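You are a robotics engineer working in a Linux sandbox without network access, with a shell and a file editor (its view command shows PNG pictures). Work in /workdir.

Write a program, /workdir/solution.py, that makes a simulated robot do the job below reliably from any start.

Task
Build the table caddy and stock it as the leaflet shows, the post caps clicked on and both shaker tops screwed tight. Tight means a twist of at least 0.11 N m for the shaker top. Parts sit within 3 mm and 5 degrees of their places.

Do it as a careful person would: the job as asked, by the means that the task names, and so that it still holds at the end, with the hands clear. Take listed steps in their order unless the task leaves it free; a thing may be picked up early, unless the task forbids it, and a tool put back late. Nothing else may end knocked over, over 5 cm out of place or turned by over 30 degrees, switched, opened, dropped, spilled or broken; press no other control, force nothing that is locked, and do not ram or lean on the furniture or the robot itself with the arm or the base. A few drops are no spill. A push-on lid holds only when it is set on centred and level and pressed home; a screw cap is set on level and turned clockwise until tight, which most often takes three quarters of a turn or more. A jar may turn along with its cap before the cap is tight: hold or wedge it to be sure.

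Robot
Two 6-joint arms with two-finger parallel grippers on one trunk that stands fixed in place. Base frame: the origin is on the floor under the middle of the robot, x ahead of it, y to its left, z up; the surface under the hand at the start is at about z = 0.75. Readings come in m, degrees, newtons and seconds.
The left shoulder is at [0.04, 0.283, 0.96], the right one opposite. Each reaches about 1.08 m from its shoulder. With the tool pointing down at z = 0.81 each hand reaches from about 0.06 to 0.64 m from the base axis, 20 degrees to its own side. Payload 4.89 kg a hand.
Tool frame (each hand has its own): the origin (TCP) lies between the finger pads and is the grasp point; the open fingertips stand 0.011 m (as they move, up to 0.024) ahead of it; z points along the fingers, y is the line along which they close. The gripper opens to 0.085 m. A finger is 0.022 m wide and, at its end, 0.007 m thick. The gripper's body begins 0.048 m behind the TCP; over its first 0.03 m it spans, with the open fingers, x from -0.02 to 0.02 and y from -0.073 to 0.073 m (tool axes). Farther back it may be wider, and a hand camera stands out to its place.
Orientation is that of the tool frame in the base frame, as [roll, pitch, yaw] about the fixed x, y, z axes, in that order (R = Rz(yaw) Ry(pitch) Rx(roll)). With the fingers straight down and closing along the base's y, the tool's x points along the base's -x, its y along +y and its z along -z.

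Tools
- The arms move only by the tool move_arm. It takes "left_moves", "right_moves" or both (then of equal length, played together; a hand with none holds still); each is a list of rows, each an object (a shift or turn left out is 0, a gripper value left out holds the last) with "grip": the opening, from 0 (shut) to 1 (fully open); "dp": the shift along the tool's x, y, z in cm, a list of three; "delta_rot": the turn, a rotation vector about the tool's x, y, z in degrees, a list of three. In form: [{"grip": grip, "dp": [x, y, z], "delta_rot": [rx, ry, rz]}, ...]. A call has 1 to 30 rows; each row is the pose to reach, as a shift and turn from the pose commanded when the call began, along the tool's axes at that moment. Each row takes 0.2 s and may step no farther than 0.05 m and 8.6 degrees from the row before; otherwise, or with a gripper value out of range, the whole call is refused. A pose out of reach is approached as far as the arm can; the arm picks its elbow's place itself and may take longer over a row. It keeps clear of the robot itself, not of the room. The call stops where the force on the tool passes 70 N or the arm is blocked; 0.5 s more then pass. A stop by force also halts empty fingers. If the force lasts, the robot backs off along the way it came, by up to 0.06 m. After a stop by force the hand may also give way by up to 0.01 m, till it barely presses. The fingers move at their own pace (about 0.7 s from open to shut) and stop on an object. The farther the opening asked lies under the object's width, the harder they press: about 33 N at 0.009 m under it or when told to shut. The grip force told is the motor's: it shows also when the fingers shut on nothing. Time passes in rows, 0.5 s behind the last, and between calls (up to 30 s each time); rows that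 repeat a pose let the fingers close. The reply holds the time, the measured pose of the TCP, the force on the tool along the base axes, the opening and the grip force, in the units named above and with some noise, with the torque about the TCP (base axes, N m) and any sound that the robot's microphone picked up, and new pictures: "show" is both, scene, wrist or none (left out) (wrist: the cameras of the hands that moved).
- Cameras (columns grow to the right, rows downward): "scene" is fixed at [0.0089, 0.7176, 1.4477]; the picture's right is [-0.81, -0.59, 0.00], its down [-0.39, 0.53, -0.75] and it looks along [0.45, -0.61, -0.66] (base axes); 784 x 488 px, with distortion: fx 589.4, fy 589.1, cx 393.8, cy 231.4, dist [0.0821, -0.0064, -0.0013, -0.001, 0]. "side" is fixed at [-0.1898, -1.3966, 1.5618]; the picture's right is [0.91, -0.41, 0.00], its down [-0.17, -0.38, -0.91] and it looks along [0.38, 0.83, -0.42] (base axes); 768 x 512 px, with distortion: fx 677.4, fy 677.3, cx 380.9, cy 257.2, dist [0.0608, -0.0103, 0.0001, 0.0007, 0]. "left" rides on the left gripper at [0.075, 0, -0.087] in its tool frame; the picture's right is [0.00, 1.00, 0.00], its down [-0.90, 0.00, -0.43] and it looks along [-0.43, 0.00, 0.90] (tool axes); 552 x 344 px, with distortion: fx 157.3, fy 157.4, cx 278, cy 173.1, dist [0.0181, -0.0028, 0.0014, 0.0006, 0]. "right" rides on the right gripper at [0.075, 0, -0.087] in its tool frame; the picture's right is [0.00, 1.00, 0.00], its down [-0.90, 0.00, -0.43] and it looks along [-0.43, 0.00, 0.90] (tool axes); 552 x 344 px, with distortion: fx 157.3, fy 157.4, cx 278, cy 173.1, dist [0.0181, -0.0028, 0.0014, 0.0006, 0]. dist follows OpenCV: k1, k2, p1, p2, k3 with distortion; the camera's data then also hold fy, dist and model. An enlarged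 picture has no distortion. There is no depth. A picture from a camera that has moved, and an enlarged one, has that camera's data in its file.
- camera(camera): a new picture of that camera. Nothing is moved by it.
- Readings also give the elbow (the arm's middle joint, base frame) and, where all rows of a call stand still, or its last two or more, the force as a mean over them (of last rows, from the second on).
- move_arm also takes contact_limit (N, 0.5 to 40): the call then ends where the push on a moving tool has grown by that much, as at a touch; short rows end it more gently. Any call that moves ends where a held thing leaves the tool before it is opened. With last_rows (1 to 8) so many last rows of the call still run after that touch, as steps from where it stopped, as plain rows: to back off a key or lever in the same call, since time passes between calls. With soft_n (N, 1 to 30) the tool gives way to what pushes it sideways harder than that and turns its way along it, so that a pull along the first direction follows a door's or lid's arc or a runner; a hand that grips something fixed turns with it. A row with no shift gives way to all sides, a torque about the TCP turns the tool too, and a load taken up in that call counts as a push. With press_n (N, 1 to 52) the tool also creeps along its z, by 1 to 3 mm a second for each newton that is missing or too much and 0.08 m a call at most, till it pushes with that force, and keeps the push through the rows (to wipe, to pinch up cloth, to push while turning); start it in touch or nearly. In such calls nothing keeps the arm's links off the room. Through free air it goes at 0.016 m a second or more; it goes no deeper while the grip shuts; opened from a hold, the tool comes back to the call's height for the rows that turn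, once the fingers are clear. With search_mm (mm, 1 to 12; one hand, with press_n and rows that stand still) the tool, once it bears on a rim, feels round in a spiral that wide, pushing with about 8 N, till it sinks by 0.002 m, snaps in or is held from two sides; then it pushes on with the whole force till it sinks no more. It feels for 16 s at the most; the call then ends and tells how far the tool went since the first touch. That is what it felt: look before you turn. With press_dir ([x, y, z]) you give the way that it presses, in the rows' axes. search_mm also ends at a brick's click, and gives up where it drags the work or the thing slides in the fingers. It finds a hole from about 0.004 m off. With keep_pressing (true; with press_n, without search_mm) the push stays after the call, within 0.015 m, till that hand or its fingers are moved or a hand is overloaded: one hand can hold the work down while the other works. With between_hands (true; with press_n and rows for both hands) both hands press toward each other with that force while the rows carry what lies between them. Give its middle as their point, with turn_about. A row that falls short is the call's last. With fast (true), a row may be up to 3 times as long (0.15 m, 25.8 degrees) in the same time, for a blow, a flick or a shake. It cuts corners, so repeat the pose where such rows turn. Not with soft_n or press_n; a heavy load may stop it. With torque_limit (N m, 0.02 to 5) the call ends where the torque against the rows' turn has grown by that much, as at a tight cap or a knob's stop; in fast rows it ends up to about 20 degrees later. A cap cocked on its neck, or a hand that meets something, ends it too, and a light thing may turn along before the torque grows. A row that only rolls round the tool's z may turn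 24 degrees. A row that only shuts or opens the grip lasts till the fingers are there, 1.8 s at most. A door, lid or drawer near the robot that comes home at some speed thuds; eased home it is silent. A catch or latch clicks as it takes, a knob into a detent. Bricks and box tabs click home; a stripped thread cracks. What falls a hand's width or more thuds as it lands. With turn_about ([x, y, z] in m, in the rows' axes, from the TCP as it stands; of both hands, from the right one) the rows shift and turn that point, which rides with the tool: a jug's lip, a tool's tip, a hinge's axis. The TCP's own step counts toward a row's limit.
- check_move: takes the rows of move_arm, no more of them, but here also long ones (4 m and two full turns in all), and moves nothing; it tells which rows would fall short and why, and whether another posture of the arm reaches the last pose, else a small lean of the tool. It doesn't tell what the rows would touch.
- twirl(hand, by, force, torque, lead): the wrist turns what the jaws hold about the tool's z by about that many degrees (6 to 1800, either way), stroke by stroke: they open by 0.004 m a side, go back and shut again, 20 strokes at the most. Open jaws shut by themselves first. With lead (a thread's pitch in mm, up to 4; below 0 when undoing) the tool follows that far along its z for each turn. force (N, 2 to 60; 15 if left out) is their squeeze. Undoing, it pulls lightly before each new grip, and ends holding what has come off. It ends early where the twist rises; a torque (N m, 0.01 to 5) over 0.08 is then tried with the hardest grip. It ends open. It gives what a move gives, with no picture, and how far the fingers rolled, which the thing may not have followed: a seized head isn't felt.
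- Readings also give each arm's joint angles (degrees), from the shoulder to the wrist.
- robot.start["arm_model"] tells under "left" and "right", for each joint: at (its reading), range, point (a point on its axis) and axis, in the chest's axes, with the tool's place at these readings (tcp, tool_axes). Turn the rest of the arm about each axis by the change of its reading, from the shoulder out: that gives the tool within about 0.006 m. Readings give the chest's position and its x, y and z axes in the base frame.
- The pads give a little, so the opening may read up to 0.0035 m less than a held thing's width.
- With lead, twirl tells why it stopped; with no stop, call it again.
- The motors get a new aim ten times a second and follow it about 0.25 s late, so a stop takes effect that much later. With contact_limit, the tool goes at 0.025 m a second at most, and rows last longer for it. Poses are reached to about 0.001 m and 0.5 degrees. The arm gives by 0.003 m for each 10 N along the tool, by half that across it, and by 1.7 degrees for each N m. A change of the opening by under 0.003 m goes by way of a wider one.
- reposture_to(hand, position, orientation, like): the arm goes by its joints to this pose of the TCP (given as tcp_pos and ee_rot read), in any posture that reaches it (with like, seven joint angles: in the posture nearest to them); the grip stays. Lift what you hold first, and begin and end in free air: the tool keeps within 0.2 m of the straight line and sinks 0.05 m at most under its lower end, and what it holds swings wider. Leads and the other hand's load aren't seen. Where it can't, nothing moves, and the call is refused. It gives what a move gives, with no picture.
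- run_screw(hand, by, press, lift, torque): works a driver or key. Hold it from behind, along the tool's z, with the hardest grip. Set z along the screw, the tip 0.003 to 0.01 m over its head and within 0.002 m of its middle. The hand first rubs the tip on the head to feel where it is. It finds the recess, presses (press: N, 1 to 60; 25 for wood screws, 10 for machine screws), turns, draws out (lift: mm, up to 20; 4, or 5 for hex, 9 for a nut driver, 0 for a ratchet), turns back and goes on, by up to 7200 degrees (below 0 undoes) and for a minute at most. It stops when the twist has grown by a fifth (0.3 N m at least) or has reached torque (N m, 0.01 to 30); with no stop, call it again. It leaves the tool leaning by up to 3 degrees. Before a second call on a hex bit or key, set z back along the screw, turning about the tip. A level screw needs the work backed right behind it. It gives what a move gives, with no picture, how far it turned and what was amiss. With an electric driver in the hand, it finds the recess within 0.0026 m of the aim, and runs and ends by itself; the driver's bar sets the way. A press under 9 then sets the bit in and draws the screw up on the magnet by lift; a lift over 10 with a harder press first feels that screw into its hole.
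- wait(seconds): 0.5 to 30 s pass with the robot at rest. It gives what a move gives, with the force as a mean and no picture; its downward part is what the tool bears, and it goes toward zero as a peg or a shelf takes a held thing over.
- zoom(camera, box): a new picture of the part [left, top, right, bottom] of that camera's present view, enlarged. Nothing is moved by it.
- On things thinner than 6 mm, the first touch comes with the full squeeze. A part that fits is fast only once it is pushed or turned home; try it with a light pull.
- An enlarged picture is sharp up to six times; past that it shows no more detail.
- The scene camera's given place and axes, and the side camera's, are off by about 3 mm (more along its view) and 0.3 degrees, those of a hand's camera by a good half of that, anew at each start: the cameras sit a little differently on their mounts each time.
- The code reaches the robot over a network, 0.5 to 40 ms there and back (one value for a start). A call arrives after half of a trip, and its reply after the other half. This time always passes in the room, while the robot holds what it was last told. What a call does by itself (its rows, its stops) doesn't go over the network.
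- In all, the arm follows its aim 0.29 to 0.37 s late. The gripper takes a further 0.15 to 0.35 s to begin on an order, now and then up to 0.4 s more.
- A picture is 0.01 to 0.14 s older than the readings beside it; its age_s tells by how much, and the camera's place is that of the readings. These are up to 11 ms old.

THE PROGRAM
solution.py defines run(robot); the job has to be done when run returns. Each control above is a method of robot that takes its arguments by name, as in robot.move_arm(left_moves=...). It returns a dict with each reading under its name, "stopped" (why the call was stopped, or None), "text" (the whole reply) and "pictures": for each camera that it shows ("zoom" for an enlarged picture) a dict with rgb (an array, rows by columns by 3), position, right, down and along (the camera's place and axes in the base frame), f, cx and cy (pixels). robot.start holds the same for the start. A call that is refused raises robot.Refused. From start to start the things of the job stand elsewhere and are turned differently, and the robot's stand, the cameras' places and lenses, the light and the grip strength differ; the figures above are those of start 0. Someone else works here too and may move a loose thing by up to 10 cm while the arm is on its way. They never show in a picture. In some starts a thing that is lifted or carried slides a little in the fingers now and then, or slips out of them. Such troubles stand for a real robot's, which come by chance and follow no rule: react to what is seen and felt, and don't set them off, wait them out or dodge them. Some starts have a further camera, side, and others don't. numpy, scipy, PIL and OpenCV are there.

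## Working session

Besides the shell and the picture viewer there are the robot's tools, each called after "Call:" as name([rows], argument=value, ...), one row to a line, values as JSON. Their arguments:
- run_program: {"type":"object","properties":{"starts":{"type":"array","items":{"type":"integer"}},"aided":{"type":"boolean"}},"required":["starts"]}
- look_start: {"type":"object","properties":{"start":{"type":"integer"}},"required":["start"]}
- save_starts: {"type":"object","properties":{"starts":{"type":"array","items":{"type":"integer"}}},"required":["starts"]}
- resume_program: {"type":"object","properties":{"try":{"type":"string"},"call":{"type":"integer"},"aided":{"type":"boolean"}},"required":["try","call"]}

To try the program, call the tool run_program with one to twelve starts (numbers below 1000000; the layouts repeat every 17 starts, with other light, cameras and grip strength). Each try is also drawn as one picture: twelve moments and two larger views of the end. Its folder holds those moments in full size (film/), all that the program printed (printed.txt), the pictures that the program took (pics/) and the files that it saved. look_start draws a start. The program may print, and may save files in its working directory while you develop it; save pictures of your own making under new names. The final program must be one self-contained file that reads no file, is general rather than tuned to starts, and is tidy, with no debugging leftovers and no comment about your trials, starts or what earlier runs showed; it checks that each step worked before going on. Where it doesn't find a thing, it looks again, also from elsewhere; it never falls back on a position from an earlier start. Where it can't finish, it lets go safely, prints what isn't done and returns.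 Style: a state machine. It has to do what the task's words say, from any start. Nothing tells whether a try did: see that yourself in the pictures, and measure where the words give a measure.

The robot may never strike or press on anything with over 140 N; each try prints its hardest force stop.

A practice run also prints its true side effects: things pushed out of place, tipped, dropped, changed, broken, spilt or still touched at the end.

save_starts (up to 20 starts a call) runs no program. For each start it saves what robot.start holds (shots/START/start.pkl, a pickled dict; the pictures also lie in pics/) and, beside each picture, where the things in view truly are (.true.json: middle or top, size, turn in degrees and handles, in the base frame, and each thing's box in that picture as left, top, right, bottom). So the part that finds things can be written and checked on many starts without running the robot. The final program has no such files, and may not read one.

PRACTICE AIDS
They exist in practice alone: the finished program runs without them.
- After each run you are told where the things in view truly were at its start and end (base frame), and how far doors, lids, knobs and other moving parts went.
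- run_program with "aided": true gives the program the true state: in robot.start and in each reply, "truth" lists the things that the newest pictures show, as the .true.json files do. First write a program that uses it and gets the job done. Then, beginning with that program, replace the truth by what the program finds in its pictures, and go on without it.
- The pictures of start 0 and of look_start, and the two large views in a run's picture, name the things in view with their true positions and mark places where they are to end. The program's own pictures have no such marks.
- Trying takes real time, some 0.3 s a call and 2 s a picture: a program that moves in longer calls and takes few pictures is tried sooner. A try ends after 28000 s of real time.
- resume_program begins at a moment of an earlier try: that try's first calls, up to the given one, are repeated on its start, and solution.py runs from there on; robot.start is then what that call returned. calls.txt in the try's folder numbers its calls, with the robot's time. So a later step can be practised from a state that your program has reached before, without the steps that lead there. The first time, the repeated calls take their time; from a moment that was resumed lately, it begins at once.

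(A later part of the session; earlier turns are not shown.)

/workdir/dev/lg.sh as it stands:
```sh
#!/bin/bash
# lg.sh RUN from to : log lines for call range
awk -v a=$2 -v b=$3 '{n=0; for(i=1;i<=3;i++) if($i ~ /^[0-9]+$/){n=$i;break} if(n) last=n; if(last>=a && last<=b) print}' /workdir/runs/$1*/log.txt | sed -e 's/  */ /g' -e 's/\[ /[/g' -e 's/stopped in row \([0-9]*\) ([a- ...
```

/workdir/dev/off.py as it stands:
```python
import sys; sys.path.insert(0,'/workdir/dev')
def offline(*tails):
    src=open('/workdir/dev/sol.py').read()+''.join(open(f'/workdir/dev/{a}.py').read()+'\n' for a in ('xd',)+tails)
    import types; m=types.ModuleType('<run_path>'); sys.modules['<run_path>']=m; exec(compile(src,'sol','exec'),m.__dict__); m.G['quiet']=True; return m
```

View /workdir/tmp/a.png

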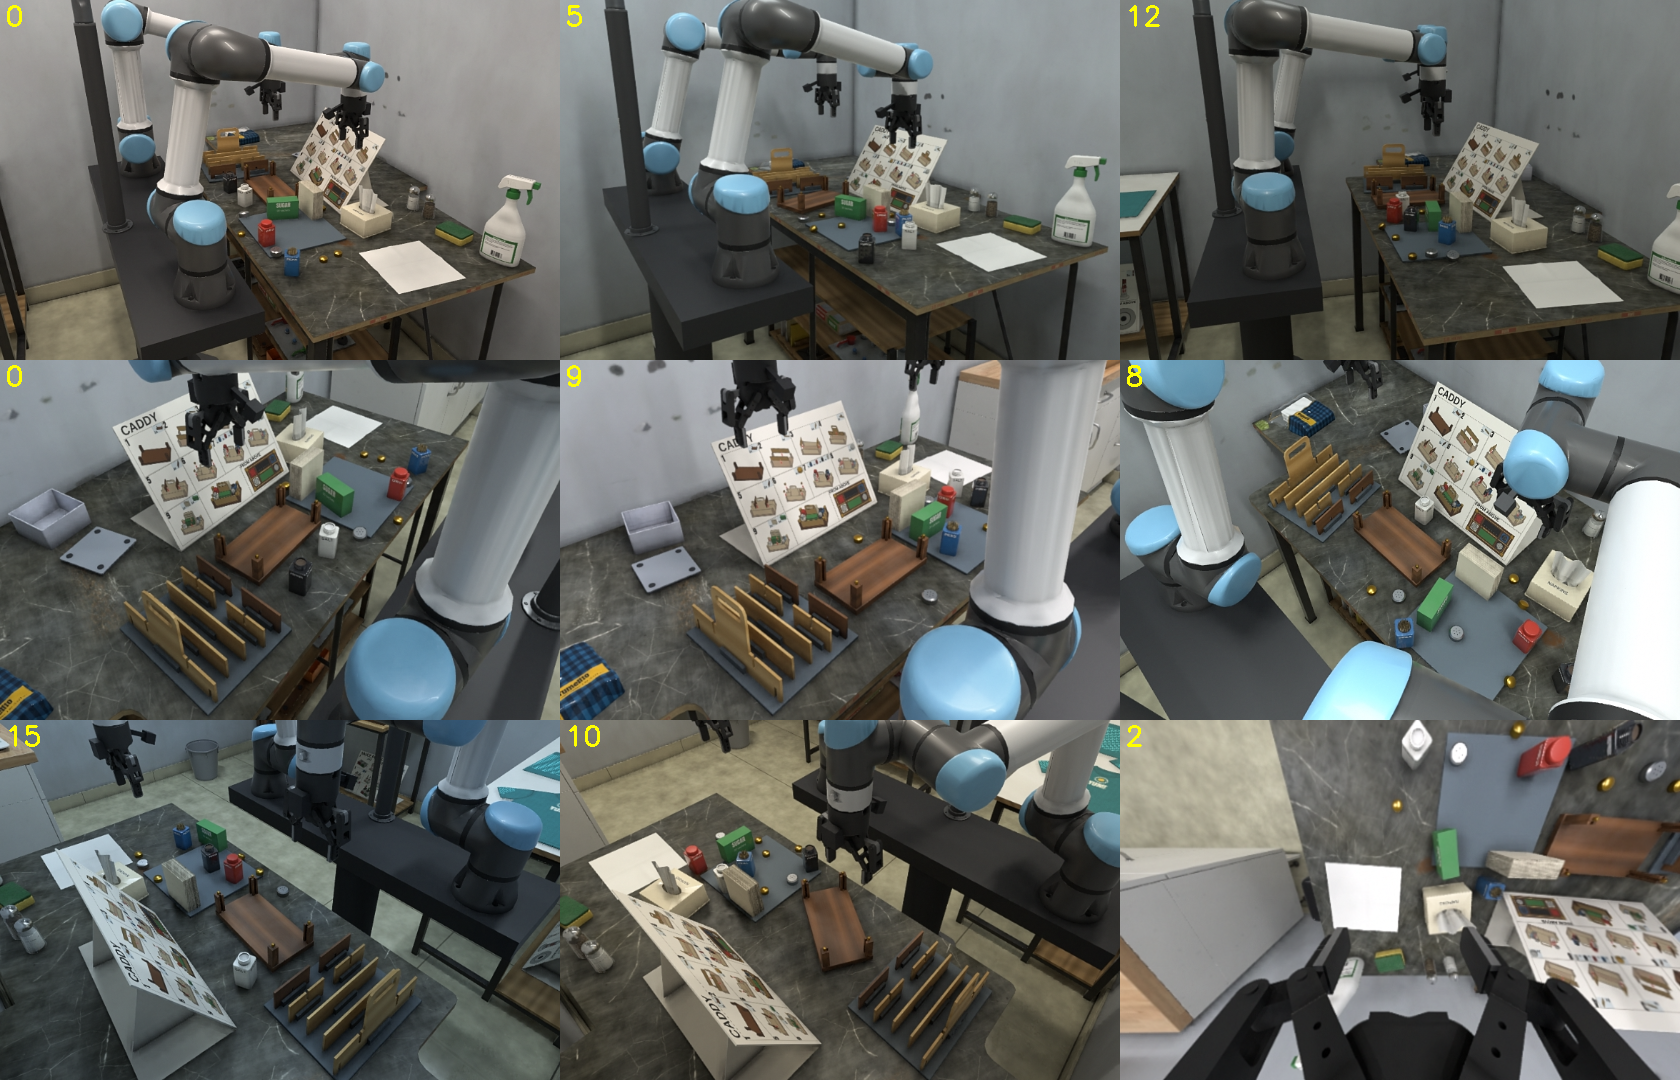

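```bash
cd /workdir; grep -v "^    " runs/043_start38/log.txt | cut -c1-130 | grep -v "^== .* \(choose\|carry\)" | sed -n '141,$p'; cat dev/src/45_find.py | head -70
```

```text
== 565 take 852s real 1038 cpu 77 pepper pot
 > seize pepper pot right cost 4.0 open 55 tool (523.3 -175.2 837.5) yaw -36.1 tilt 179.8 grasp (0.0 0.0 79.6) yaw 180.0 tilt 180.
 > 567 still_there PEPPER sup 0.62 n 155 d=(-0.7 -0.0 0.0) r=(0.1 -0.0 0.3) (522.9 -174.5 757.9) yaw -35.8 tilt 0.3 
== 572 fit 869s real 1074 cpu 78 pepper pot
 > 573 still_there BASE sup 0.62 n 184 d=(-0.2 0.9 -0.0) r=(-0.1 0.0 -0.3) (614.2 84.5 749.9) yaw -89.9 tilt 0.1 
 > 574 refit_load PEPPER sup 0.75 n 135 d=(0.3 0.0 0.9) r=(0.1 0.2 -0.1) (587.8 -2.1 923.1) yaw 90.5 tilt 0.5 
== 585 take 890s real 1123 cpu 78 toothpick pot
 > seize toothpick pot right cost 4.5 open 55 tool (415.0 -420.3 830.2) yaw -155.6 tilt 179.8 grasp (0.0 0.0 79.6) yaw 180.0 tilt 
 > 587 still_there PICKS sup 0.68 n 115 d=(0.0 0.1 0.1) r=(-0.1 -0.0 0.2) (415.1 -420.0 750.7) yaw 24.6 tilt 0.2 
== 592 fit 907s real 1154 cpu 79 toothpick pot
 > 593 still_there BASE sup 0.59 n 76 d=(-0.6 0.7 -0.0) r=(0.0 0.1 -0.3) (614.0 84.9 749.9) yaw -89.9 tilt 0.1 
 > 594 refit_load PICKS sup 0.59 n 103 d=(-0.5 -0.3 -0.1) r=(-0.1 1.0 -0.1) (640.6 0.2 925.6) yaw 0.3 tilt 1.1 
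== 596 fit 914s real 1175 cpu 79 toothpick pot
 > 597 still_there BASE sup 0.63 n 131 d=(-1.5 1.7 0.0) r=(-0.0 0.1 -0.7) (615.0 85.8 749.9) yaw -90.2 tilt 0.1 
 > 598 refit_load PICKS sup 0.61 n 103 d=(0.7 -0.7 -1.6) r=(-0.0 -0.0 0.1) (638.7 0.4 922.7) yaw -179.8 tilt 0.3 
== 609 inspect 935s real 1228 cpu 79 
 > 623 refit_base BASE sup 0.49 n 692 d=(0.4 0.2 -0.1) r=(0.0 0.0 -0.0) (613.5 83.9 749.8) yaw -89.6 tilt 0.0 
 > 623 examine CHILLI sup 0.56 n 341 d=(-0.0 -0.1 0.0) r=(-0.1 -0.1 -0.1) (638.5 168.5 767.8) yaw -89.8 tilt 0.1 
 > 623 examine PICKS sup 0.56 n 209 d=(-1.0 1.0 1.7) r=(-0.0 -0.1 1.0) (640.7 0.7 769.5) yaw -88.6 tilt 0.1 
 > 623 examine SALT sup 0.78 n 407 d=(0.2 -0.3 0.1) r=(-0.1 0.0 0.1) (587.1 167.9 767.9) yaw -89.5 tilt 0.1 
 > 623 examine PEPPER sup 0.69 n 258 d=(0.4 -0.2 0.3) r=(-0.0 -0.0 0.2) (588.3 -1.1 768.1) yaw -89.4 tilt 0.1 
== 623 take 942s real 1246 cpu 82 shaker top
 > seize shaker top right cost 4.1 open 49 tool (566.3 -440.7 779.5) yaw -82.2 tilt 180.0 grasp (0.0 0.0 29.6) yaw 180.0 tilt 180.
 > 625 still_there TOP sup 0.86 n 128 d=(0.2 0.1 -0.0) r=(0.0 0.0 0.4) (566.2 -440.5 749.9) yaw 98.3 tilt 0.1 
== 631 fit 965s real 1286 cpu 83 shaker top
 > 632 still_there BASE sup 0.73 n 48 d=(-0.2 -0.5 -0.0) r=(-0.1 -0.1 -0.1) (613.0 84.2 749.8) yaw -89.8 tilt 0.1 
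 > 633 refit_load TOP sup 0.84 n 117 d=(0.4 0.1 -0.1) r=(0.0 0.3 -0.0) (587.5 168.2 923.2) yaw -179.6 tilt 0.6 
 > 634 examine SALT sup 0.84 n 127 d=(0.0 -0.2 0.6) r=(0.0 0.0 0.3) (587.1 168.1 768.3) yaw -89.3 tilt 0.0 
== 641 screw 978s real 1318 cpu 83 shaker top
== 669 take 1054s real 1580 cpu 84 shaker top
 > seize shaker top right cost 3.0 open 49 tool (510.3 -291.1 787.9) yaw -125.7 tilt 180.0 grasp (0.0 0.0 29.6) yaw 180.0 tilt 180
 > 671 still_there TOP sup 0.70 n 127 d=(-0.3 -0.2 -0.1) r=(-0.0 -0.0 -1.6) (509.9 -291.2 758.2) yaw -37.3 tilt 0.0 
== 676 fit 1072s real 1616 cpu 85 shaker top
 > 677 still_there BASE sup 0.61 n 158 d=(-0.6 0.3 0.0) r=(0.0 0.0 -0.2) (613.8 84.5 749.8) yaw -89.8 tilt 0.0 
 > 678 refit_load TOP sup 0.78 n 111 d=(0.3 -0.0 -0.8) r=(0.1 0.0 -0.0) (588.5 -3.0 917.5) yaw 113.0 tilt 0.1 
 > 679 examine PEPPER sup 0.80 n 143 d=(0.0 -0.1 1.2) r=(0.0 -0.0 -0.2) (588.4 -0.6 769.0) yaw -89.8 tilt 0.0 
== 686 screw 1085s real 1660 cpu 85 shaker top
== 714 inspect 1161s real 1890 cpu 85 
 > 724 refit_base BASE sup 0.55 n 705 d=(-0.3 0.2 -0.0) r=(0.0 -0.0 -0.0) (613.7 84.3 749.8) yaw -89.7 tilt 0.0 
 > 724 examine SHAKER sup 0.76 n 383 d=(-0.3 0.4 0.3) r=(-0.0 0.0 -3.1) (588.0 168.8 768.0) yaw -92.8 tilt 0.0 
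 > 724 examine SHAKER sup 0.74 n 251 d=(0.2 0.3 0.1) r=(0.0 -0.0 -3.3) (588.9 -0.5 767.9) yaw -93.0 tilt 0.0 
== 724 adjust 1168s real 1900 cpu 87 
 > seize shaker left cost 3.2 open 49 tool (588.0 168.8 863.8) yaw 177.2 tilt 180.0 grasp (0.0 0.0 95.8) yaw 180.0 tilt 180.0
 > 726 still_there SHAKER sup 0.75 n 194 d=(0.1 -0.1 0.0) r=(-0.0 0.0 -0.1) (587.8 168.7 768.1) yaw -92.9 tilt 0.1 
 > seize shaker right cost 3.1 open 49 tool (588.8 -0.5 863.7) yaw -168.0 tilt 180.0 grasp (0.0 0.0 95.8) yaw -165.0 tilt 180.0
 > 736 still_there SHAKER sup 0.74 n 198 d=(0.0 0.1 0.1) r=(-0.0 -0.0 0.5) (589.0 -0.5 768.1) yaw -92.5 tilt 0.1 
== 744 inspect 1206s real 1943 cpu 88 
 > 754 refit_base BASE sup 0.57 n 675 d=(-0.2 -0.2 -0.0) r=(0.0 0.0 0.0) (613.5 84.5 749.8) yaw -89.7 tilt 0.0 
 > 754 examine SHAKER sup 0.76 n 310 d=(-0.2 0.9 0.5) r=(-0.1 0.0 0.1) (588.2 168.9 768.2) yaw -89.6 tilt 0.1 
 > 754 examine SHAKER sup 0.73 n 299 d=(-0.3 -0.1 0.2) r=(0.0 0.0 0.3) (588.3 0.2 768.0) yaw -89.4 tilt 0.0 
== 754 take 1213s real 1953 cpu 90 sugar carton
 > seize sugar carton left cost 5.1 open 53 tool (492.4 87.1 827.5) yaw -165.6 tilt 171.1 grasp (59.0 0.0 78.1) yaw 180.0 tilt 171
 > 757 still_there CARTON sup 0.98 n 23 d=(0.1 0.2 0.0) r=(0.0 -0.0 -0.0) (435.3 72.5 749.5) yaw 14.4 tilt 0.1 
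== 762 fit 1234s real 1971 cpu 91 sugar carton
 > 765 refit_base BASE sup 0.54 n 349 d=(-0.5 0.1 -0.0) r=(0.0 -0.0 0.1) (613.6 85.0 749.8) yaw -89.5 tilt 0.0 
 > 767 refit_load CARTON sup 0.65 n 160 d=(1.2 0.0 0.5) r=(-0.1 -0.1 -0.0) (588.1 87.3 947.6) yaw 90.2 tilt 4.0 
== 778 inspect 1260s real 1996 cpu 92 
 > 786 refit_base BASE sup 0.60 n 484 d=(0.8 0.1 0.0) r=(0.0 0.0 -0.1) (613.7 84.2 749.8) yaw -89.6 tilt 0.0 
 > 786 examine CARTON sup 0.89 n 71 d=(-6.5 -1.2 -0.0) r=(0.0 0.0 -1.7) (585.2 90.5 767.8) yaw -91.4 tilt 0.0 
== 786 adjust 1264s real 2001 cpu 92 
== 792 inspect 1281s real 2016 cpu 93 
 > 800 refit_base BASE sup 0.58 n 576 d=(0.2 0.0 -0.0) r=(0.0 0.0 0.0) (613.8 84.0 749.7) yaw -89.6 tilt 0.0 
 > 800 examine CARTON sup 0.82 n 111 d=(-0.9 0.3 0.2) r=(0.0 0.1 -0.6) (586.8 84.7 767.9) yaw -90.3 tilt 0.0 
== 800 take 1286s real 2021 cpu 93 napkin wad
 > seize napkin wad left cost 6.2 open 52 tool (625.3 -85.4 862.3) yaw -90.1 tilt 169.4 grasp (60.1 0.0 104.3) yaw 180.0 tilt 169.
 > 802 still_there WAD sup 0.79 n 22 d=(0.4 -0.2 0.0) r=(0.0 0.0 0.1) (625.0 -146.1 758.1) yaw -90.0 tilt 0.1 
== 807 fit 1302s real 2034 cpu 95 napkin wad
 > 810 refit_base BASE sup 0.53 n 369 d=(-1.0 -0.0 -0.0) r=(0.0 -0.0 0.1) (613.8 85.0 749.7) yaw -89.6 tilt 0.0 
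 > 812 refit_load WAD sup 0.71 n 181 d=(0.6 -0.1 0.4) r=(-0.0 -0.2 0.3) (640.1 86.3 945.7) yaw 90.4 tilt 2.5 
== 823 inspect 1325s real 2055 cpu 96 
 > 833 refit_base BASE sup 0.61 n 481 d=(0.9 -0.2 -0.0) r=(-0.0 0.0 -0.1) (613.5 84.1 749.7) yaw -89.6 tilt 0.0 
 > 833 examine CARTON sup 0.85 n 155 d=(-0.9 0.4 0.2) r=(0.0 -0.0 -0.7) (586.7 84.8 767.9) yaw -90.4 tilt 0.0 
 > 833 examine WAD sup 0.59 n 207 d=(-3.6 0.4 0.6) r=(-0.1 0.0 -0.4) (641.2 87.9 768.3) yaw -90.0 tilt 0.1 
== 833 adjust 1330s real 2062 cpu 97 
== 839 inspect 1343s real 2074 cpu 97 
 > 849 refit_base BASE sup 0.57 n 679 d=(-0.4 0.1 -0.0) r=(0.0 0.0 -0.1) (613.6 84.5 749.7) yaw -89.7 tilt 0.0 
 > 849 examine CARTON sup 0.87 n 147 d=(-0.4 0.7 0.1) r=(0.0 -0.1 -0.7) (587.1 84.7 767.8) yaw -90.4 tilt 0.1 
 > 849 examine WAD sup 0.65 n 230 d=(1.3 -0.5 1.0) r=(-0.1 -0.1 -0.1) (640.4 83.4 768.7) yaw -89.8 tilt 0.2 
== 849 stop 1348s real 2080 cpu 98 
!! 853 The caddy is built and stocked.
END 1357s real 2085 cpu 98 base (613.6 84.5 749.7) yaw -89.7 tilt 0.0
  final divider d=(-0.6 -0.3 -0.2) r=(-0.0 0.0 0.5)
  final divider d=(-1.1 -1.2 -0.1) r=(-0.0 -0.0 -0.0)
  final end board d=(0.3 0.1 -0.3) r=(0.0 -0.0 -0.3)
  final end board d=(0.5 -0.1 0.0) r=(0.1 0.0 0.1)
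  final long board d=(-0.4 0.2 -0.5) r=(-0.1 -0.1 0.1)
  final long board d=(0.7 -0.0 -0.3) r=(-0.0 -0.0 0.1)
  final handle d=(1.0 0.4 -0.2) r=(-0.1 -0.1 0.1)
  final sugar carton d=(-0.4 0.7 0.1) r=(0.0 -0.1 -0.7)
  final napkin wad d=(1.3 -0.5 1.0) r=(-0.1 -0.1 -0.1)
  final chilli pot d=(-0.0 -0.1 0.0) r=(-0.1 -0.1 -0.1)
  final toothpick pot d=(-1.0 1.0 1.7) r=(-0.0 -0.1 1.0)
  final shaker d=(-0.2 0.9 0.5) r=(-0.1 0.0 0.1)
  final shaker d=(-0.3 -0.1 0.2) r=(0.0 0.0 0.3)
  final post cap d=(0.0 0.0 -0.0) r=(0.0 -0.0 0.0)
  final post cap d=(0.0 -0.0 -0.0) r=(0.0 -0.0 0.0)
  final post cap d=(-0.0 0.0 -0.0) r=(0.0 -0.0 0.0)
  final post cap d=(-0.0 -0.0 -0.0) r=(0.0 -0.0 0.0)


# ------------------------------------------------------------ finding a thing

RANDOM = np.random.default_rng(0)
QUARTER_TURNS = pose(Rotation.create_group("O").as_matrix())
CELL = 0.004
GRID = np.stack(np.meshgrid(np.arange(0.16, 1.0, CELL), np.arange(-0.72, 0.76, CELL), [TABLE], indexing="ij"), -1)[:, :, 0]


def cells(points):
    """The cells of GRID under the points."""
    index = np.round((points[..., :2] - GRID[0, 0, :2]) / CELL).astype(int)
    return np.clip(index[..., 0], 0, GRID.shape[0] - 1), np.clip(index[..., 1], 0, GRID.shape[1] - 1)


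def relief(sweeps):
    """Heights above the table (NaN where unseen), from stereo between successive views of sweeps along y."""
    layer, pixel, votes = 0.008, 1.7 * MM, np.zeros((*GRID.shape[:2], 36), np.float32)
    matcher = cv2.StereoSGBM_create(-4, 64, 5, P1=400, P2=3000, disp12MaxDiff=1, uniquenessRatio=12,
                                    speckleWindowSize=60, speckleRange=1, mode=cv2.STEREO_SGBM_MODE_HH)
    for sweep in sweeps:
        for pair in itertools.pairwise(sorted(sweep, key=lambda view: view.eye[1])):
            first, second = pair
            plane = np.stack(np.meshgrid(np.arange(0.1, 1.05, pixel), first.eye[1] + np.arange(-0.32, 0.32, pixel),
                                         [TABLE], indexing="ij"), -1)[:, :, 0]
            pixels = [view.project(plane).astype(np.float32) for view in pair]
            flats = [cv2.remap(view.tone, uv, None, cv2.INTER_LINEAR) for view, uv in zip(pair, pixels)]
            both = first.within(pixels[0]) & second.within(pixels[1])
            parallax = matcher.compute(*(cv2.convertScaleAbs(f, alpha=110 / np.median(f[both])) for f in flats)) / 16 * pixel
            keep = first.within(pixels[0], 6) & (parallax > -3 * pixel)
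            keep &= second.within(second.project(plane - parallax[..., None] * Y), 6)
            rise = parallax[keep] / (parallax[keep] + second.eye[1] - first.eye[1])
            points = plane[keep] + rise[:, None] * (first.eye - plane[keep])
            hits = np.zeros(votes.shape, np.uint8)
            hits[(*cells(points), np.clip(np.round((points[:, 2] - TABLE) / layer).astype(int), 0, 35))] = 1
            votes += ndimage.maximum_filter(hits, (1, 1, 3))
    solid = ndimage.uniform_filter(votes, (3, 3, 1)) > 1.7
    heights = solid.any(2) * np.maximum(34 - np.argmax(solid[..., ::-1], 2), 0) * layer
    covered = sum(view.within(view.project(GRID)) for sweep in sweeps for view in sweep) > 3
    return np.where(covered | solid.any(2), heights, np.nan)


def blobs(kind, views, heights):
    """Spots on the table, likeliest first, where the views agree on a blob of the kind's colour (and height)."""
    middle = min(kind.shape.middle[2] + 4 * MM, 0.04)
    share, seen = 0, 0
    for view in views:
        pixels = view.project(GRID + middle * Z)
        share, seen = share + view.sample(view.likeness(kind.colour), pixels), seen + view.within(pixels)
    share = share / np.maximum(seen, 1)
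    if kind in POTS:
        share += 0.6 * ((heights > 0.03) & (heights < 0.1))
    size = kind.blob / CELL
    blob = ndimage.gaussian_filter(share, 0.7 * size) - 0.8 * ndimage.gaussian_filter(share, 2.2 * size)
    peaks = (blob == ndimage.maximum_filter(blob, int(1 + 2 * size))) & (blob > 0.03) & (GRID[..., 1] < 0.62) & (GRID[..., 0] < 0.8)
    return (GRID[peaks] + middle * Z)[np.argsort(-blob[peaks])]


def facing(views, point, count=4):
    """Up to count views, spread over those that show the point."""
    shown = sorted((view for view in views if view.within(view.project(point), 15)), key=lambda view: view.eye[1])
    return [shown[k] for k in np.unique(np.linspace(0, len(shown) - 1, count).round().astype(int))] if shown else []


def resemblance(kind, poses, views):
    """A score for each pose, near 1 for the true one.  A thing is likelier to stand than to lean or lie."""
    edges, shown, within, inside, around, outline = sum(view.resemblance(kind, poses) for view in views)
    contrast = within / np.maximum(inside, 40) - around / np.maximum(outline, 20)
    return edges / np.maximum(shown, 60) + kind.tint * contrast - 0.04 * np.minimum(tilt(poses) / 15, 1)
```

```bash
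cd /workdir; dev/lg.sh 043_start38 464 475 230; dev/lg.sh 043_start38 153 174 200
```

```text
 464 681.6 l 7 True [666. 197.2 912.7] err [-0.6 -2.3 -0.5] [0.1 -0. -0. ] F=[0.3 0.5 0.9] M=[-0.02 -0.01 -0.01] w=28.4 
== 464 choose 682s real 807 cpu 71 post cap
== 464 take 682s real 807 cpu 71 post cap
 > seize post cap right cost 2.9 open 38 tool (630.6 -388.3 780.7) yaw -148.3 tilt 180.0 grasp (0.0 0.0 30.7) yaw 180.0 tilt 180.0
 465 684.8 r 11 w38 True [631.5 -384.3 846.9] err [0.9 3.9 -3.8] [-0.3 0.3 -0.3] F=[-0.2 0.1 -0.9] M=[0.01 0.01 0. ] w=38.4 
 > 466 still_there CAP sup 0.90 n 63 d=(0.1 0.1 0.0) r=(0.0 0.0 -0.0) (630.6 -388.2 750.1) yaw 31.7 tilt 0.0 
 467 689.0 r 18 contact=4 True [629.6 -388.7 782.3] err [-1. -0.4 1.6] [-0.3 0.3 -0.3] F=[-0.4 0.3 0.2] M=[0. 0. 0.01] w=38.4 
 468 689.9 r 1 True [628.9 -388.6 783.5] err [-1.7 -0.3 2.8] [-0. -0.3 0.1] F=[-0.4 -0.7 -0.1] M=[0.03 0.01 0.03] w=38.4 
 469 691.2 r 1 w0 True [629.3 -388.6 786.4] err [-1.3 -0.3 5.7] [-0.2 -0.5 0.1] F=[-0.2 -0.2 7.3] M=[-0.06 -0.01 -0.03] w=20.5 
 470 692.4 r 5 exc [630. -389.8 797.6] err [-0.6 -1.5 -19.1] [-0. -0.3 0.1] F=[-0.3 0.9 -0.5] M=[-0.01 0.02 0.02] w=0.0 STOP4 the held thing left the tool; the commanded pose is now the measured one
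!! 470 Trouble: the post cap slipped out of the fingers.
== 470 recover 692s real 814 cpu 71 post cap
 471 693.7 l 1 w34 True [665.8 197.3 912.7] err [-0.5 -1. -0.3] [0. -0. -0.] F=[-0.3 -0.5 -0.2] M=[-0.06 -0.02 -0.03] w=34.0 
 472 695.0 l 3 True [664.7 196.6 924.7] err [-1.6 -1.7 -0.3] [0. -0. -0.] F=[-0.1 0.1 0.2] M=[-0.01 0.01 0.02] w=34.0 
 473 696.3 r 1 w6 True [629.8 -389.5 797.6] err [-0.2 0.3 0. ] [0. 0. 0.] F=[0. 0.2 -0.4] M=[-0.01 -0.01 -0.02] w=6.0 
 474 697.8 r 4 True [629.4 -389.3 827.8] err [-0.5 0.5 0.2] [-0. 0. -0.] F=[-0.5 0.3 -0.7] M=[0.02 0.01 0. ] w=6.0 
== 474 take 698s real 818 cpu 71 post cap
 475 699.6 r 5 True [652.6 -380.8 943.1] err [1.9 -0.4 0.2] [0. 0. 0.1] F=[0. -0.3 -0.5] M=[0. -0.02 -0.02] w=6.0 
 > 153 refit_load LONG sup 0.80 n 189 d=(-0.6 -0.1 1.8) r=(0.4 -0.3 0.0) (667.8 84.2 860.1) yaw -89.8 tilt 0.6 
 154 205.4 l 2 True [667.9 83.8 912.8] err [-0. 0.2 0.3] [-0.2 0. 0.1] F=[0.7 -0.4 -0.7] M=[-0.01 -0.01 0.02] w=4.6 
 155 207.7 l 8 contact=4 True [666.1 85.5 882.4] err [-1.8 0.8 -0. ] [-0.1 0. 0.1] F=[0.3 0.1 -0.6] M=[-0.02 0.01 0.04] w=4.6 
 156 208.5 l 1 True [667.4 85.1 881. ] err [-0.5 0.4 -0.3] [-0.1 0. 0.1] F=[0.1 -0.2 -0.6] M=[0. 0.01 -0.01] w=4.6 
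 157 209.4 l 1 True [667. 84. 880.9] err [-0.9 -0.7 0.7] [-0.1 0. 0.1] F=[0.7 0.2 -1.5] M=[-0.02 -0.03 0.03] w=4.6 
 158 210.7 l 3 True [668.4 84.6 879.5] err [0.5 -0.1 0.4] [-0.1 0. 0.1] F=[0.1 -0.6 -1.4] M=[0.01 -0.01 -0.02] w=4.6 
 159 211.9 l 3 True [668.1 84.8 877.5] err [0.2 0.1 -0.5] [0.3 -0.1 -0.2] F=[-0.4 -1. 0.7] M=[0.06 0.05 0. ] w=4.6 
 160 213.2 l 3 True [668.1 84.6 876.8] err [0.2 -0.1 -0.1] [0.4 -0.1 -0.2] F=[-0.4 -0.9 1. ] M=[0.12 0.05 0.05] w=5.2 
 161 214.5 l 3 True [667.2 85.2 878.2] err [-0.4 0.3 -0.6] [-0.1 0.1 -0.2] F=[0.1 0.2 0.2] M=[-0.03 -0.02 0. ] w=5.1 
 162 215.7 l 3 True [667.9 84.7 877. ] err [0.3 -0.2 -0.7] [-0.1 0.1 -0.1] F=[-0.2 0.7 0.2] M=[0.02 0.01 0.02] w=5.1 
 163 217.0 l 3 True [667.9 84.7 877.1] err [0.3 -0.2 0.5] [-0.1 0.1 -0.1] F=[0.5 0. -0.1] M=[0.02 0.02 0.05] w=5.1 
 164 218.2 l 3 True [667.4 84.7 875.8] err [-0.2 -0.2 0.3] [0.3 -0.1 -0.2] F=[-0.7 -0.7 -0.2] M=[-0.03 0. 0. ] w=5.1 
 165 219.5 l 3 True [667.6 84.7 874.1] err [-0. -0.2 -0.3] [0.2 -0.1 0.3] F=[-0.9 -3.4 0.1] M=[-0.02 -0.01 0.01] w=5.1 
 166 220.8 l 3 True [667.2 84.8 873.5] err [-0.4 -0.1 0.2] [0.2 -0.1 0.3] F=[0.8 -3.1 0.2] M=[-0.09 -0.02 -0.03] w=5.1 
 167 222.1 l 3 True [667.6 85. 871.7] err [-0. 0.1 -0.5] [0.1 -0.1 -0.2] F=[-1.1 -3. 0.7] M=[-0.01 0.05 0.04] w=5.1 
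 168 223.3 l 3 True [667.5 85. 871.1] err [-0.1 0.1 -0. ] [0.1 -0.1 -0.1] F=[-0.3 -3.4 0.5] M=[-0.04 0. 0.07] w=5.0 
 169 224.6 l 3 True [667.9 85.1 868.6] err [0.3 0.2 -1.4] [-0.3 0.1 -0.1] F=[-0.1 -0.5 -0.2] M=[0. 0.03 -0.02] w=5.0 
 170 225.8 l 3 True [667.9 85.1 868.5] err [0.3 0.2 -0.4] [-0.3 0.1 -0.1] F=[0.2 -0.1 -0.8] M=[-0.01 -0.03 0.04] w=5.0 
 171 226.7 l 1 True [667.8 84.1 867.7] err [0.2 0.3 1.1] [-0.1 0. -0.1] F=[-0.1 -2.3 -1.6] M=[-0.17 0.03 -0.02] w=5.0 
 172 230.0 l 13 contact=6 True [667.7 84. 821.4] err [0.1 0.2 3.1] [0.1 -0.2 0. ] F=[1.1 -1.3 3.8] M=[-0.01 -0.08 0.07] w=5.2 
 173 231.7 l 1 w10 True [667.7 84.1 821.4] err [0.1 0.3 3.1] [0.1 -0.2 0. ] F=[-0.2 1. 0.6] M=[-0.01 0.02 0.02] w=10.0 
 174 234.0 l 8 True [666.7 84.6 891. ] err [-0.9 0.8 0.7] [0.1 -0.2 0. ] F=[0.4 0.5 -0.1] M=[0.01 -0.04 0.02] w=10.0 
== 174 choose 234s real 339 cpu 47 long board
== 174 take 234s real 339 cpu 47 long board
```

View /workdir/runs/043_start38/film.png

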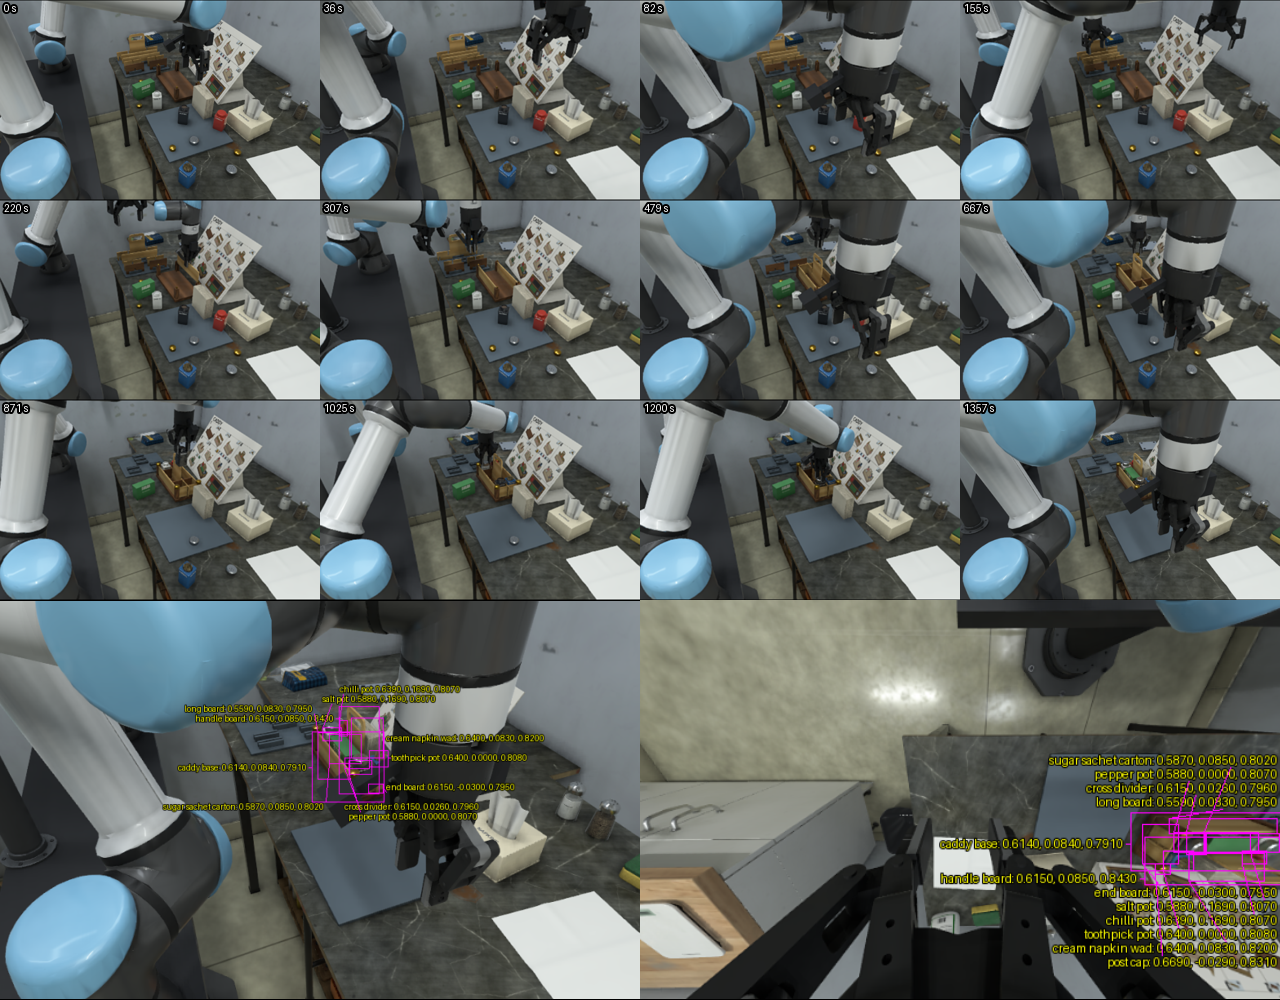

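```bash
cd /workdir; cat dev/fake.py; ls dev; grep -h " w0 " runs/043_start38/log.txt | awk '{print $1,$3,$7,$8,$9,$10,$11,$12,$13,$14,$NF}' | head -40
```

```text
import os,sys,pickle,time,types,traceback; sys.path.insert(0,'/workdir/dev')
import numpy as np
from off import offline
m=offline(); globals().update({k:v for k,v in m.__dict__.items() if not k.startswith('__') and k!='print'})
VERB=len(sys.argv)>2
m.log=(lambda *a:print(*a) if a[0]!='   ' and a[0]!=' >' else None) if VERB else (lambda *a:None)
import dv
class Fake:
    def __init__(s):
        s.start=pickle.load(open('/workdir/shots/0/start.pkl','rb')); s.r={k:v for k,v in s.start.items() if k not in('pictures',)}; s.job=None; s.zooms=0; s.on={}
    def move_arm(s,left_moves=None,right_moves=None,**o):
        n='left' if left_moves else 'right'; rows=left_moves or right_moves; a=getattr(s.job,n); T0=a.tcp; prev=T0
        assert len(rows)<=30
        for r in rows:
            T=T0@pose(rotation(np.radians(r['delta_rot'])),np.array(r['dp'])/100)
            assert norm((T-prev)[:3,3])<=.05 and (angle_between(T,prev)<8.6 or (angle_between(T,prev)<24 and T[:3,2]@prev[:3,2]>.9999)),(rel(prev,T)); prev=T
            if a.slack(T)<-.5: print('   SLACK',n,a.slack(T),desc(T))
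            if 'grip' in r: s.r[n+'_gripper_width']=r['grip']*.085 or s.on.get(n,0)
        s.r[n+'_tcp_pos']=T[:3,3]; s.r[n+'_ee_rot']=Rotation.from_matrix(T[:3,:3]).as_euler('xyz',degrees=True)
        s.r['clock']+=.5+.2*len(rows); return {**s.r,'stopped':None,'text':'heard: snap' if o.get('contact_limit',0)>20 else ''}
def zoom(self,arm,box): self.link.robot.zooms+=1; return types.SimpleNamespace(eye=at(arm.tcp,CAMERA[:3,3]))
m.Body.zoom=zoom
m.fit=lambda sh,T,*a,**k:Fit(T,.8,99,0); m.best_fit=lambda sh,T,*a,**k:Fit(T[0],.8,99,0); m.identify=m.fit; m.colouring=lambda *a:1; m.breed=lambda k,P,*a,**kw:(1,P[0])
_s=m.Hands.seize
def seize(self,plan,part):
    self.link.robot.on[plan.arm.name]=plan.grasp.width; S.append('%s:%s%.0f'%(part.kind.name.split()[-2:][0][:4],plan.arm.name[0],plan.cost)); _s(self,plan,part)
m.Hands.seize=seize
m.Fitter.set_on_neck=lambda self,arm,tool:arm.follow(moved(tool,5*MM*Z))
_st=m.Fitter.stroke
def stroke(self,arm,d,*a):
    S.append('arc%.0f'%d); _st(self,arm,d,*a); return True
m.Fitter.stroke=stroke
_pd=m.Hands.put_down
def put_down(self,arm,tool):
    p=arm.load; _pd(self,arm,tool); p.pose=level(p.kind.shape,moved(p.pose,-.001*Z))
m.Hands.put_down=put_down
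_g=m.Body.go_to_see
def gts(self,*a):
    r=_g(self,*a)
    if r is None: S.append('NOVIEW-'+sys._getframe(1).f_code.co_name)
    return r
m.Body.go_to_see=gts
for L in eval(sys.argv[1]):
    S=[]; t0=time.time(); R=Fake(); job=R.job=m.Job(R); P,H=pickle.load(open(f'/workdir/tmp/world{L}.pkl','rb')); H=np.nan_to_num(H)
    truth=pickle.load(open([d for s,d in dv.DATA.items() if s%17==L][0]+'/truth.pkl','rb'))
    parts=[Part(getattr(m,n),T) for n,T in P]; job.base.pose=min(parts[0].pose,parts[0].pose@spin(Z,180),key=lambda T:angle_between(T,spin(Z,-90))); job.base.sure=True
    for nn,T,ok in dv.truth_poses(truth):
        if nn in('salt','pepper','picks','chilli'):
            k=getattr(m,nn.upper()); p=[p for p in parts if p.kind is k]
            if not p: parts.append(Part(k,T)); p=parts[-1:]
            if norm(p[0].middle-at(T,k.shape.middle))>.01: p[0].pose=T
    for p in parts[1:]:
        if p.kind is TOP and tilt(p.pose)>90: p.pose=turned(p.pose,np.pi*p.pose[:3,0],p.middle)
        if p.kind in KIT and tilt(p.pose)<8 or p.kind is CARTON: p.pose=level(p.kind.shape,p.pose)
    for p in parts[1:]:
        if p.kind is CAP and L in(5,14) and tilt(p.pose)>60: p.pose=shift(*p.middle[:2],.75)
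        if p.kind is CAP and L==16 and norm(p.middle[:2]-(.455,-.003))<.01: p.pose=shift(.455,-.0045,.7645)@spin(X,180)
    if 'SKIP' in os.environ:
        for st in STEPS[:int(os.environ['SKIP'])]:
            for k,se in st:
                p=[p for p in parts if p.kind is k and p.seat is None][0]; p.seat=se; p.pose=job.base.pose@se; p.sure=True
                job.passed=int(os.environ['SKIP'])
    job.parts+=parts[1:]; job.world.note_relief(H)
    if 'SKIP' in os.environ:
        for p in parts: p.sure=True
        job.world.note_relief()
    job.survey=lambda:job.choose if 'SKIP' in os.environ else job.count
    def seek(kind,near=None): raise SystemError('seek '+kind.name)
    job.seek=seek
    import signal
    def hang(*a): raise SystemError('hang')
    signal.signal(signal.SIGALRM,hang); signal.alarm(240)
    try: job.run()
    except Exception: traceback.print_exc(limit=-8)
    print(L,' '.join(S),'| %.0fs sim, %d zooms, %.0f cpu'%(R.r['clock'],R.zooms,time.time()-t0),flush=True)
__pycache__
build.py
core0.py
dv.py
ed.py
fake.py
lg.sh
lib0.py
m_base.py
m_items.py
m_plan.py
mont.py
off.py
old
ov.py
pics.py
rect.py
resume.txt
sol.py
src
x16.py
x17.py
x18.py
xd.py
146 l [520.6 364.3 811.6] err [ 0.3 -0.6 -0.8] w=4.6
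183 l [593.9 407.8 813.5] err [ 0.1 -0. 0.5] w=4.8
227 l [453.5 321. 812.9] err [ 1.5 -1. 0.1] w=4.4
260 l [588.9 322.2 811.7] err [ 0.9 0.4 -1.2] w=4.6
298 l [519.9 448.7 888. ] err [ 0.1 -1.5 w=4.8
345 l [477.5 278.7 813.8] err [-0.4 0.1 -0.6] [0. w=5.0
387 l [562.9 278.7 814.5] err [ 1. 0.3 -0.2] w=4.9
431 r [ 423.1 -291.1 787.8] err [-0.3 2.1 -0.9] w=23.4
451 l [455.8 187.5 780.4] err [0.3 1.2 0.5] [-0. w=23.8
469 r [ 629.3 -388.6 786.4] err [-1.3 -0.3 5.7] w=20.5
483 r [ 630.4 -390. 781.2] err [-0.6 1. 0.4] w=23.6
505 r [386.5 -6.5 780.7] err [0.5 1.2 0. ] w=23.4
529 r [461.5 -35.4 829.2] err [ 0. -0.3 -1.1] w=41.1
550 r [ 640.4 -259.1 837. ] err [ 0.1 w=41.0
570 r [ 523.8 -176.2 838.6] err [ 0.5 -1. w=40.9
590 r [ 416. -420.6 830.9] err [ 1. -0.3 w=40.9
628 r [ 566.1 -441.2 778.3] err [-0.2 -0.5 -1.2] w=35.1
645 r [586.4 170.2 864.1] err [ 0.3 -0.4 -0. w=34.5
648 r [586.4 170.2 863.7] err [ 0.3 -0.4 -0.4] w=34.8
651 r [586.7 170.1 863.4] err [ 0.6 -0.5 -0.7] w=34.4
654 r [586.8 170.9 863.9] err [ 0.7 0.3 -0.2] w=34.2
657 r [587.2 170. 864.2] err [ 1.1 -0.6 0.1] w=33.7
661 r [586.4 170.9 864.1] err [ 0.3 0.3 -0. w=34.0
666 r [586.2 170.2 865. ] err [ 0.1 -0.4 w=34.7
674 r [ 509.3 -291. 788.1] err [-1. 0.1 0.2] w=34.4
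690 r [588.6 -3.5 865.4] err [ 1.3 -0.5 0.6] w=35.1
693 r [588.2 -3.5 864.7] err [ 0.9 -0.5 -0.1] w=34.9
696 r [588.2 -3. 864.7] err [ 0.9 0. -0.1] w=34.8
699 r [588.5 -3.9 864.6] err [ 1.2 -0.9 -0.2] w=34.9
702 r [587.8 -3. 864.9] err [0.5 0. 0.1] [ w=34.8
706 r [588.4 -2.8 866. ] err [1.1 0.2 1.2] w=34.3
711 r [587.1 -2.5 865.6] err [-0.2 0.5 0.8] [0.2 w=35.0
729 l [589.6 168.6 864.8] err [ 1.6 -0.2 1. w=34.9
739 r [587.4 0.3 864.3] err [-1.4 0.8 0.6] [-0.2 w=34.4
760 l [492.4 87.2 829.5] err [-0. 0.1 2. ] w=38.3
805 l [624.7 -83.6 861.6] err [-0.6 1.8 -0.7] [0.1 w=38.0
```

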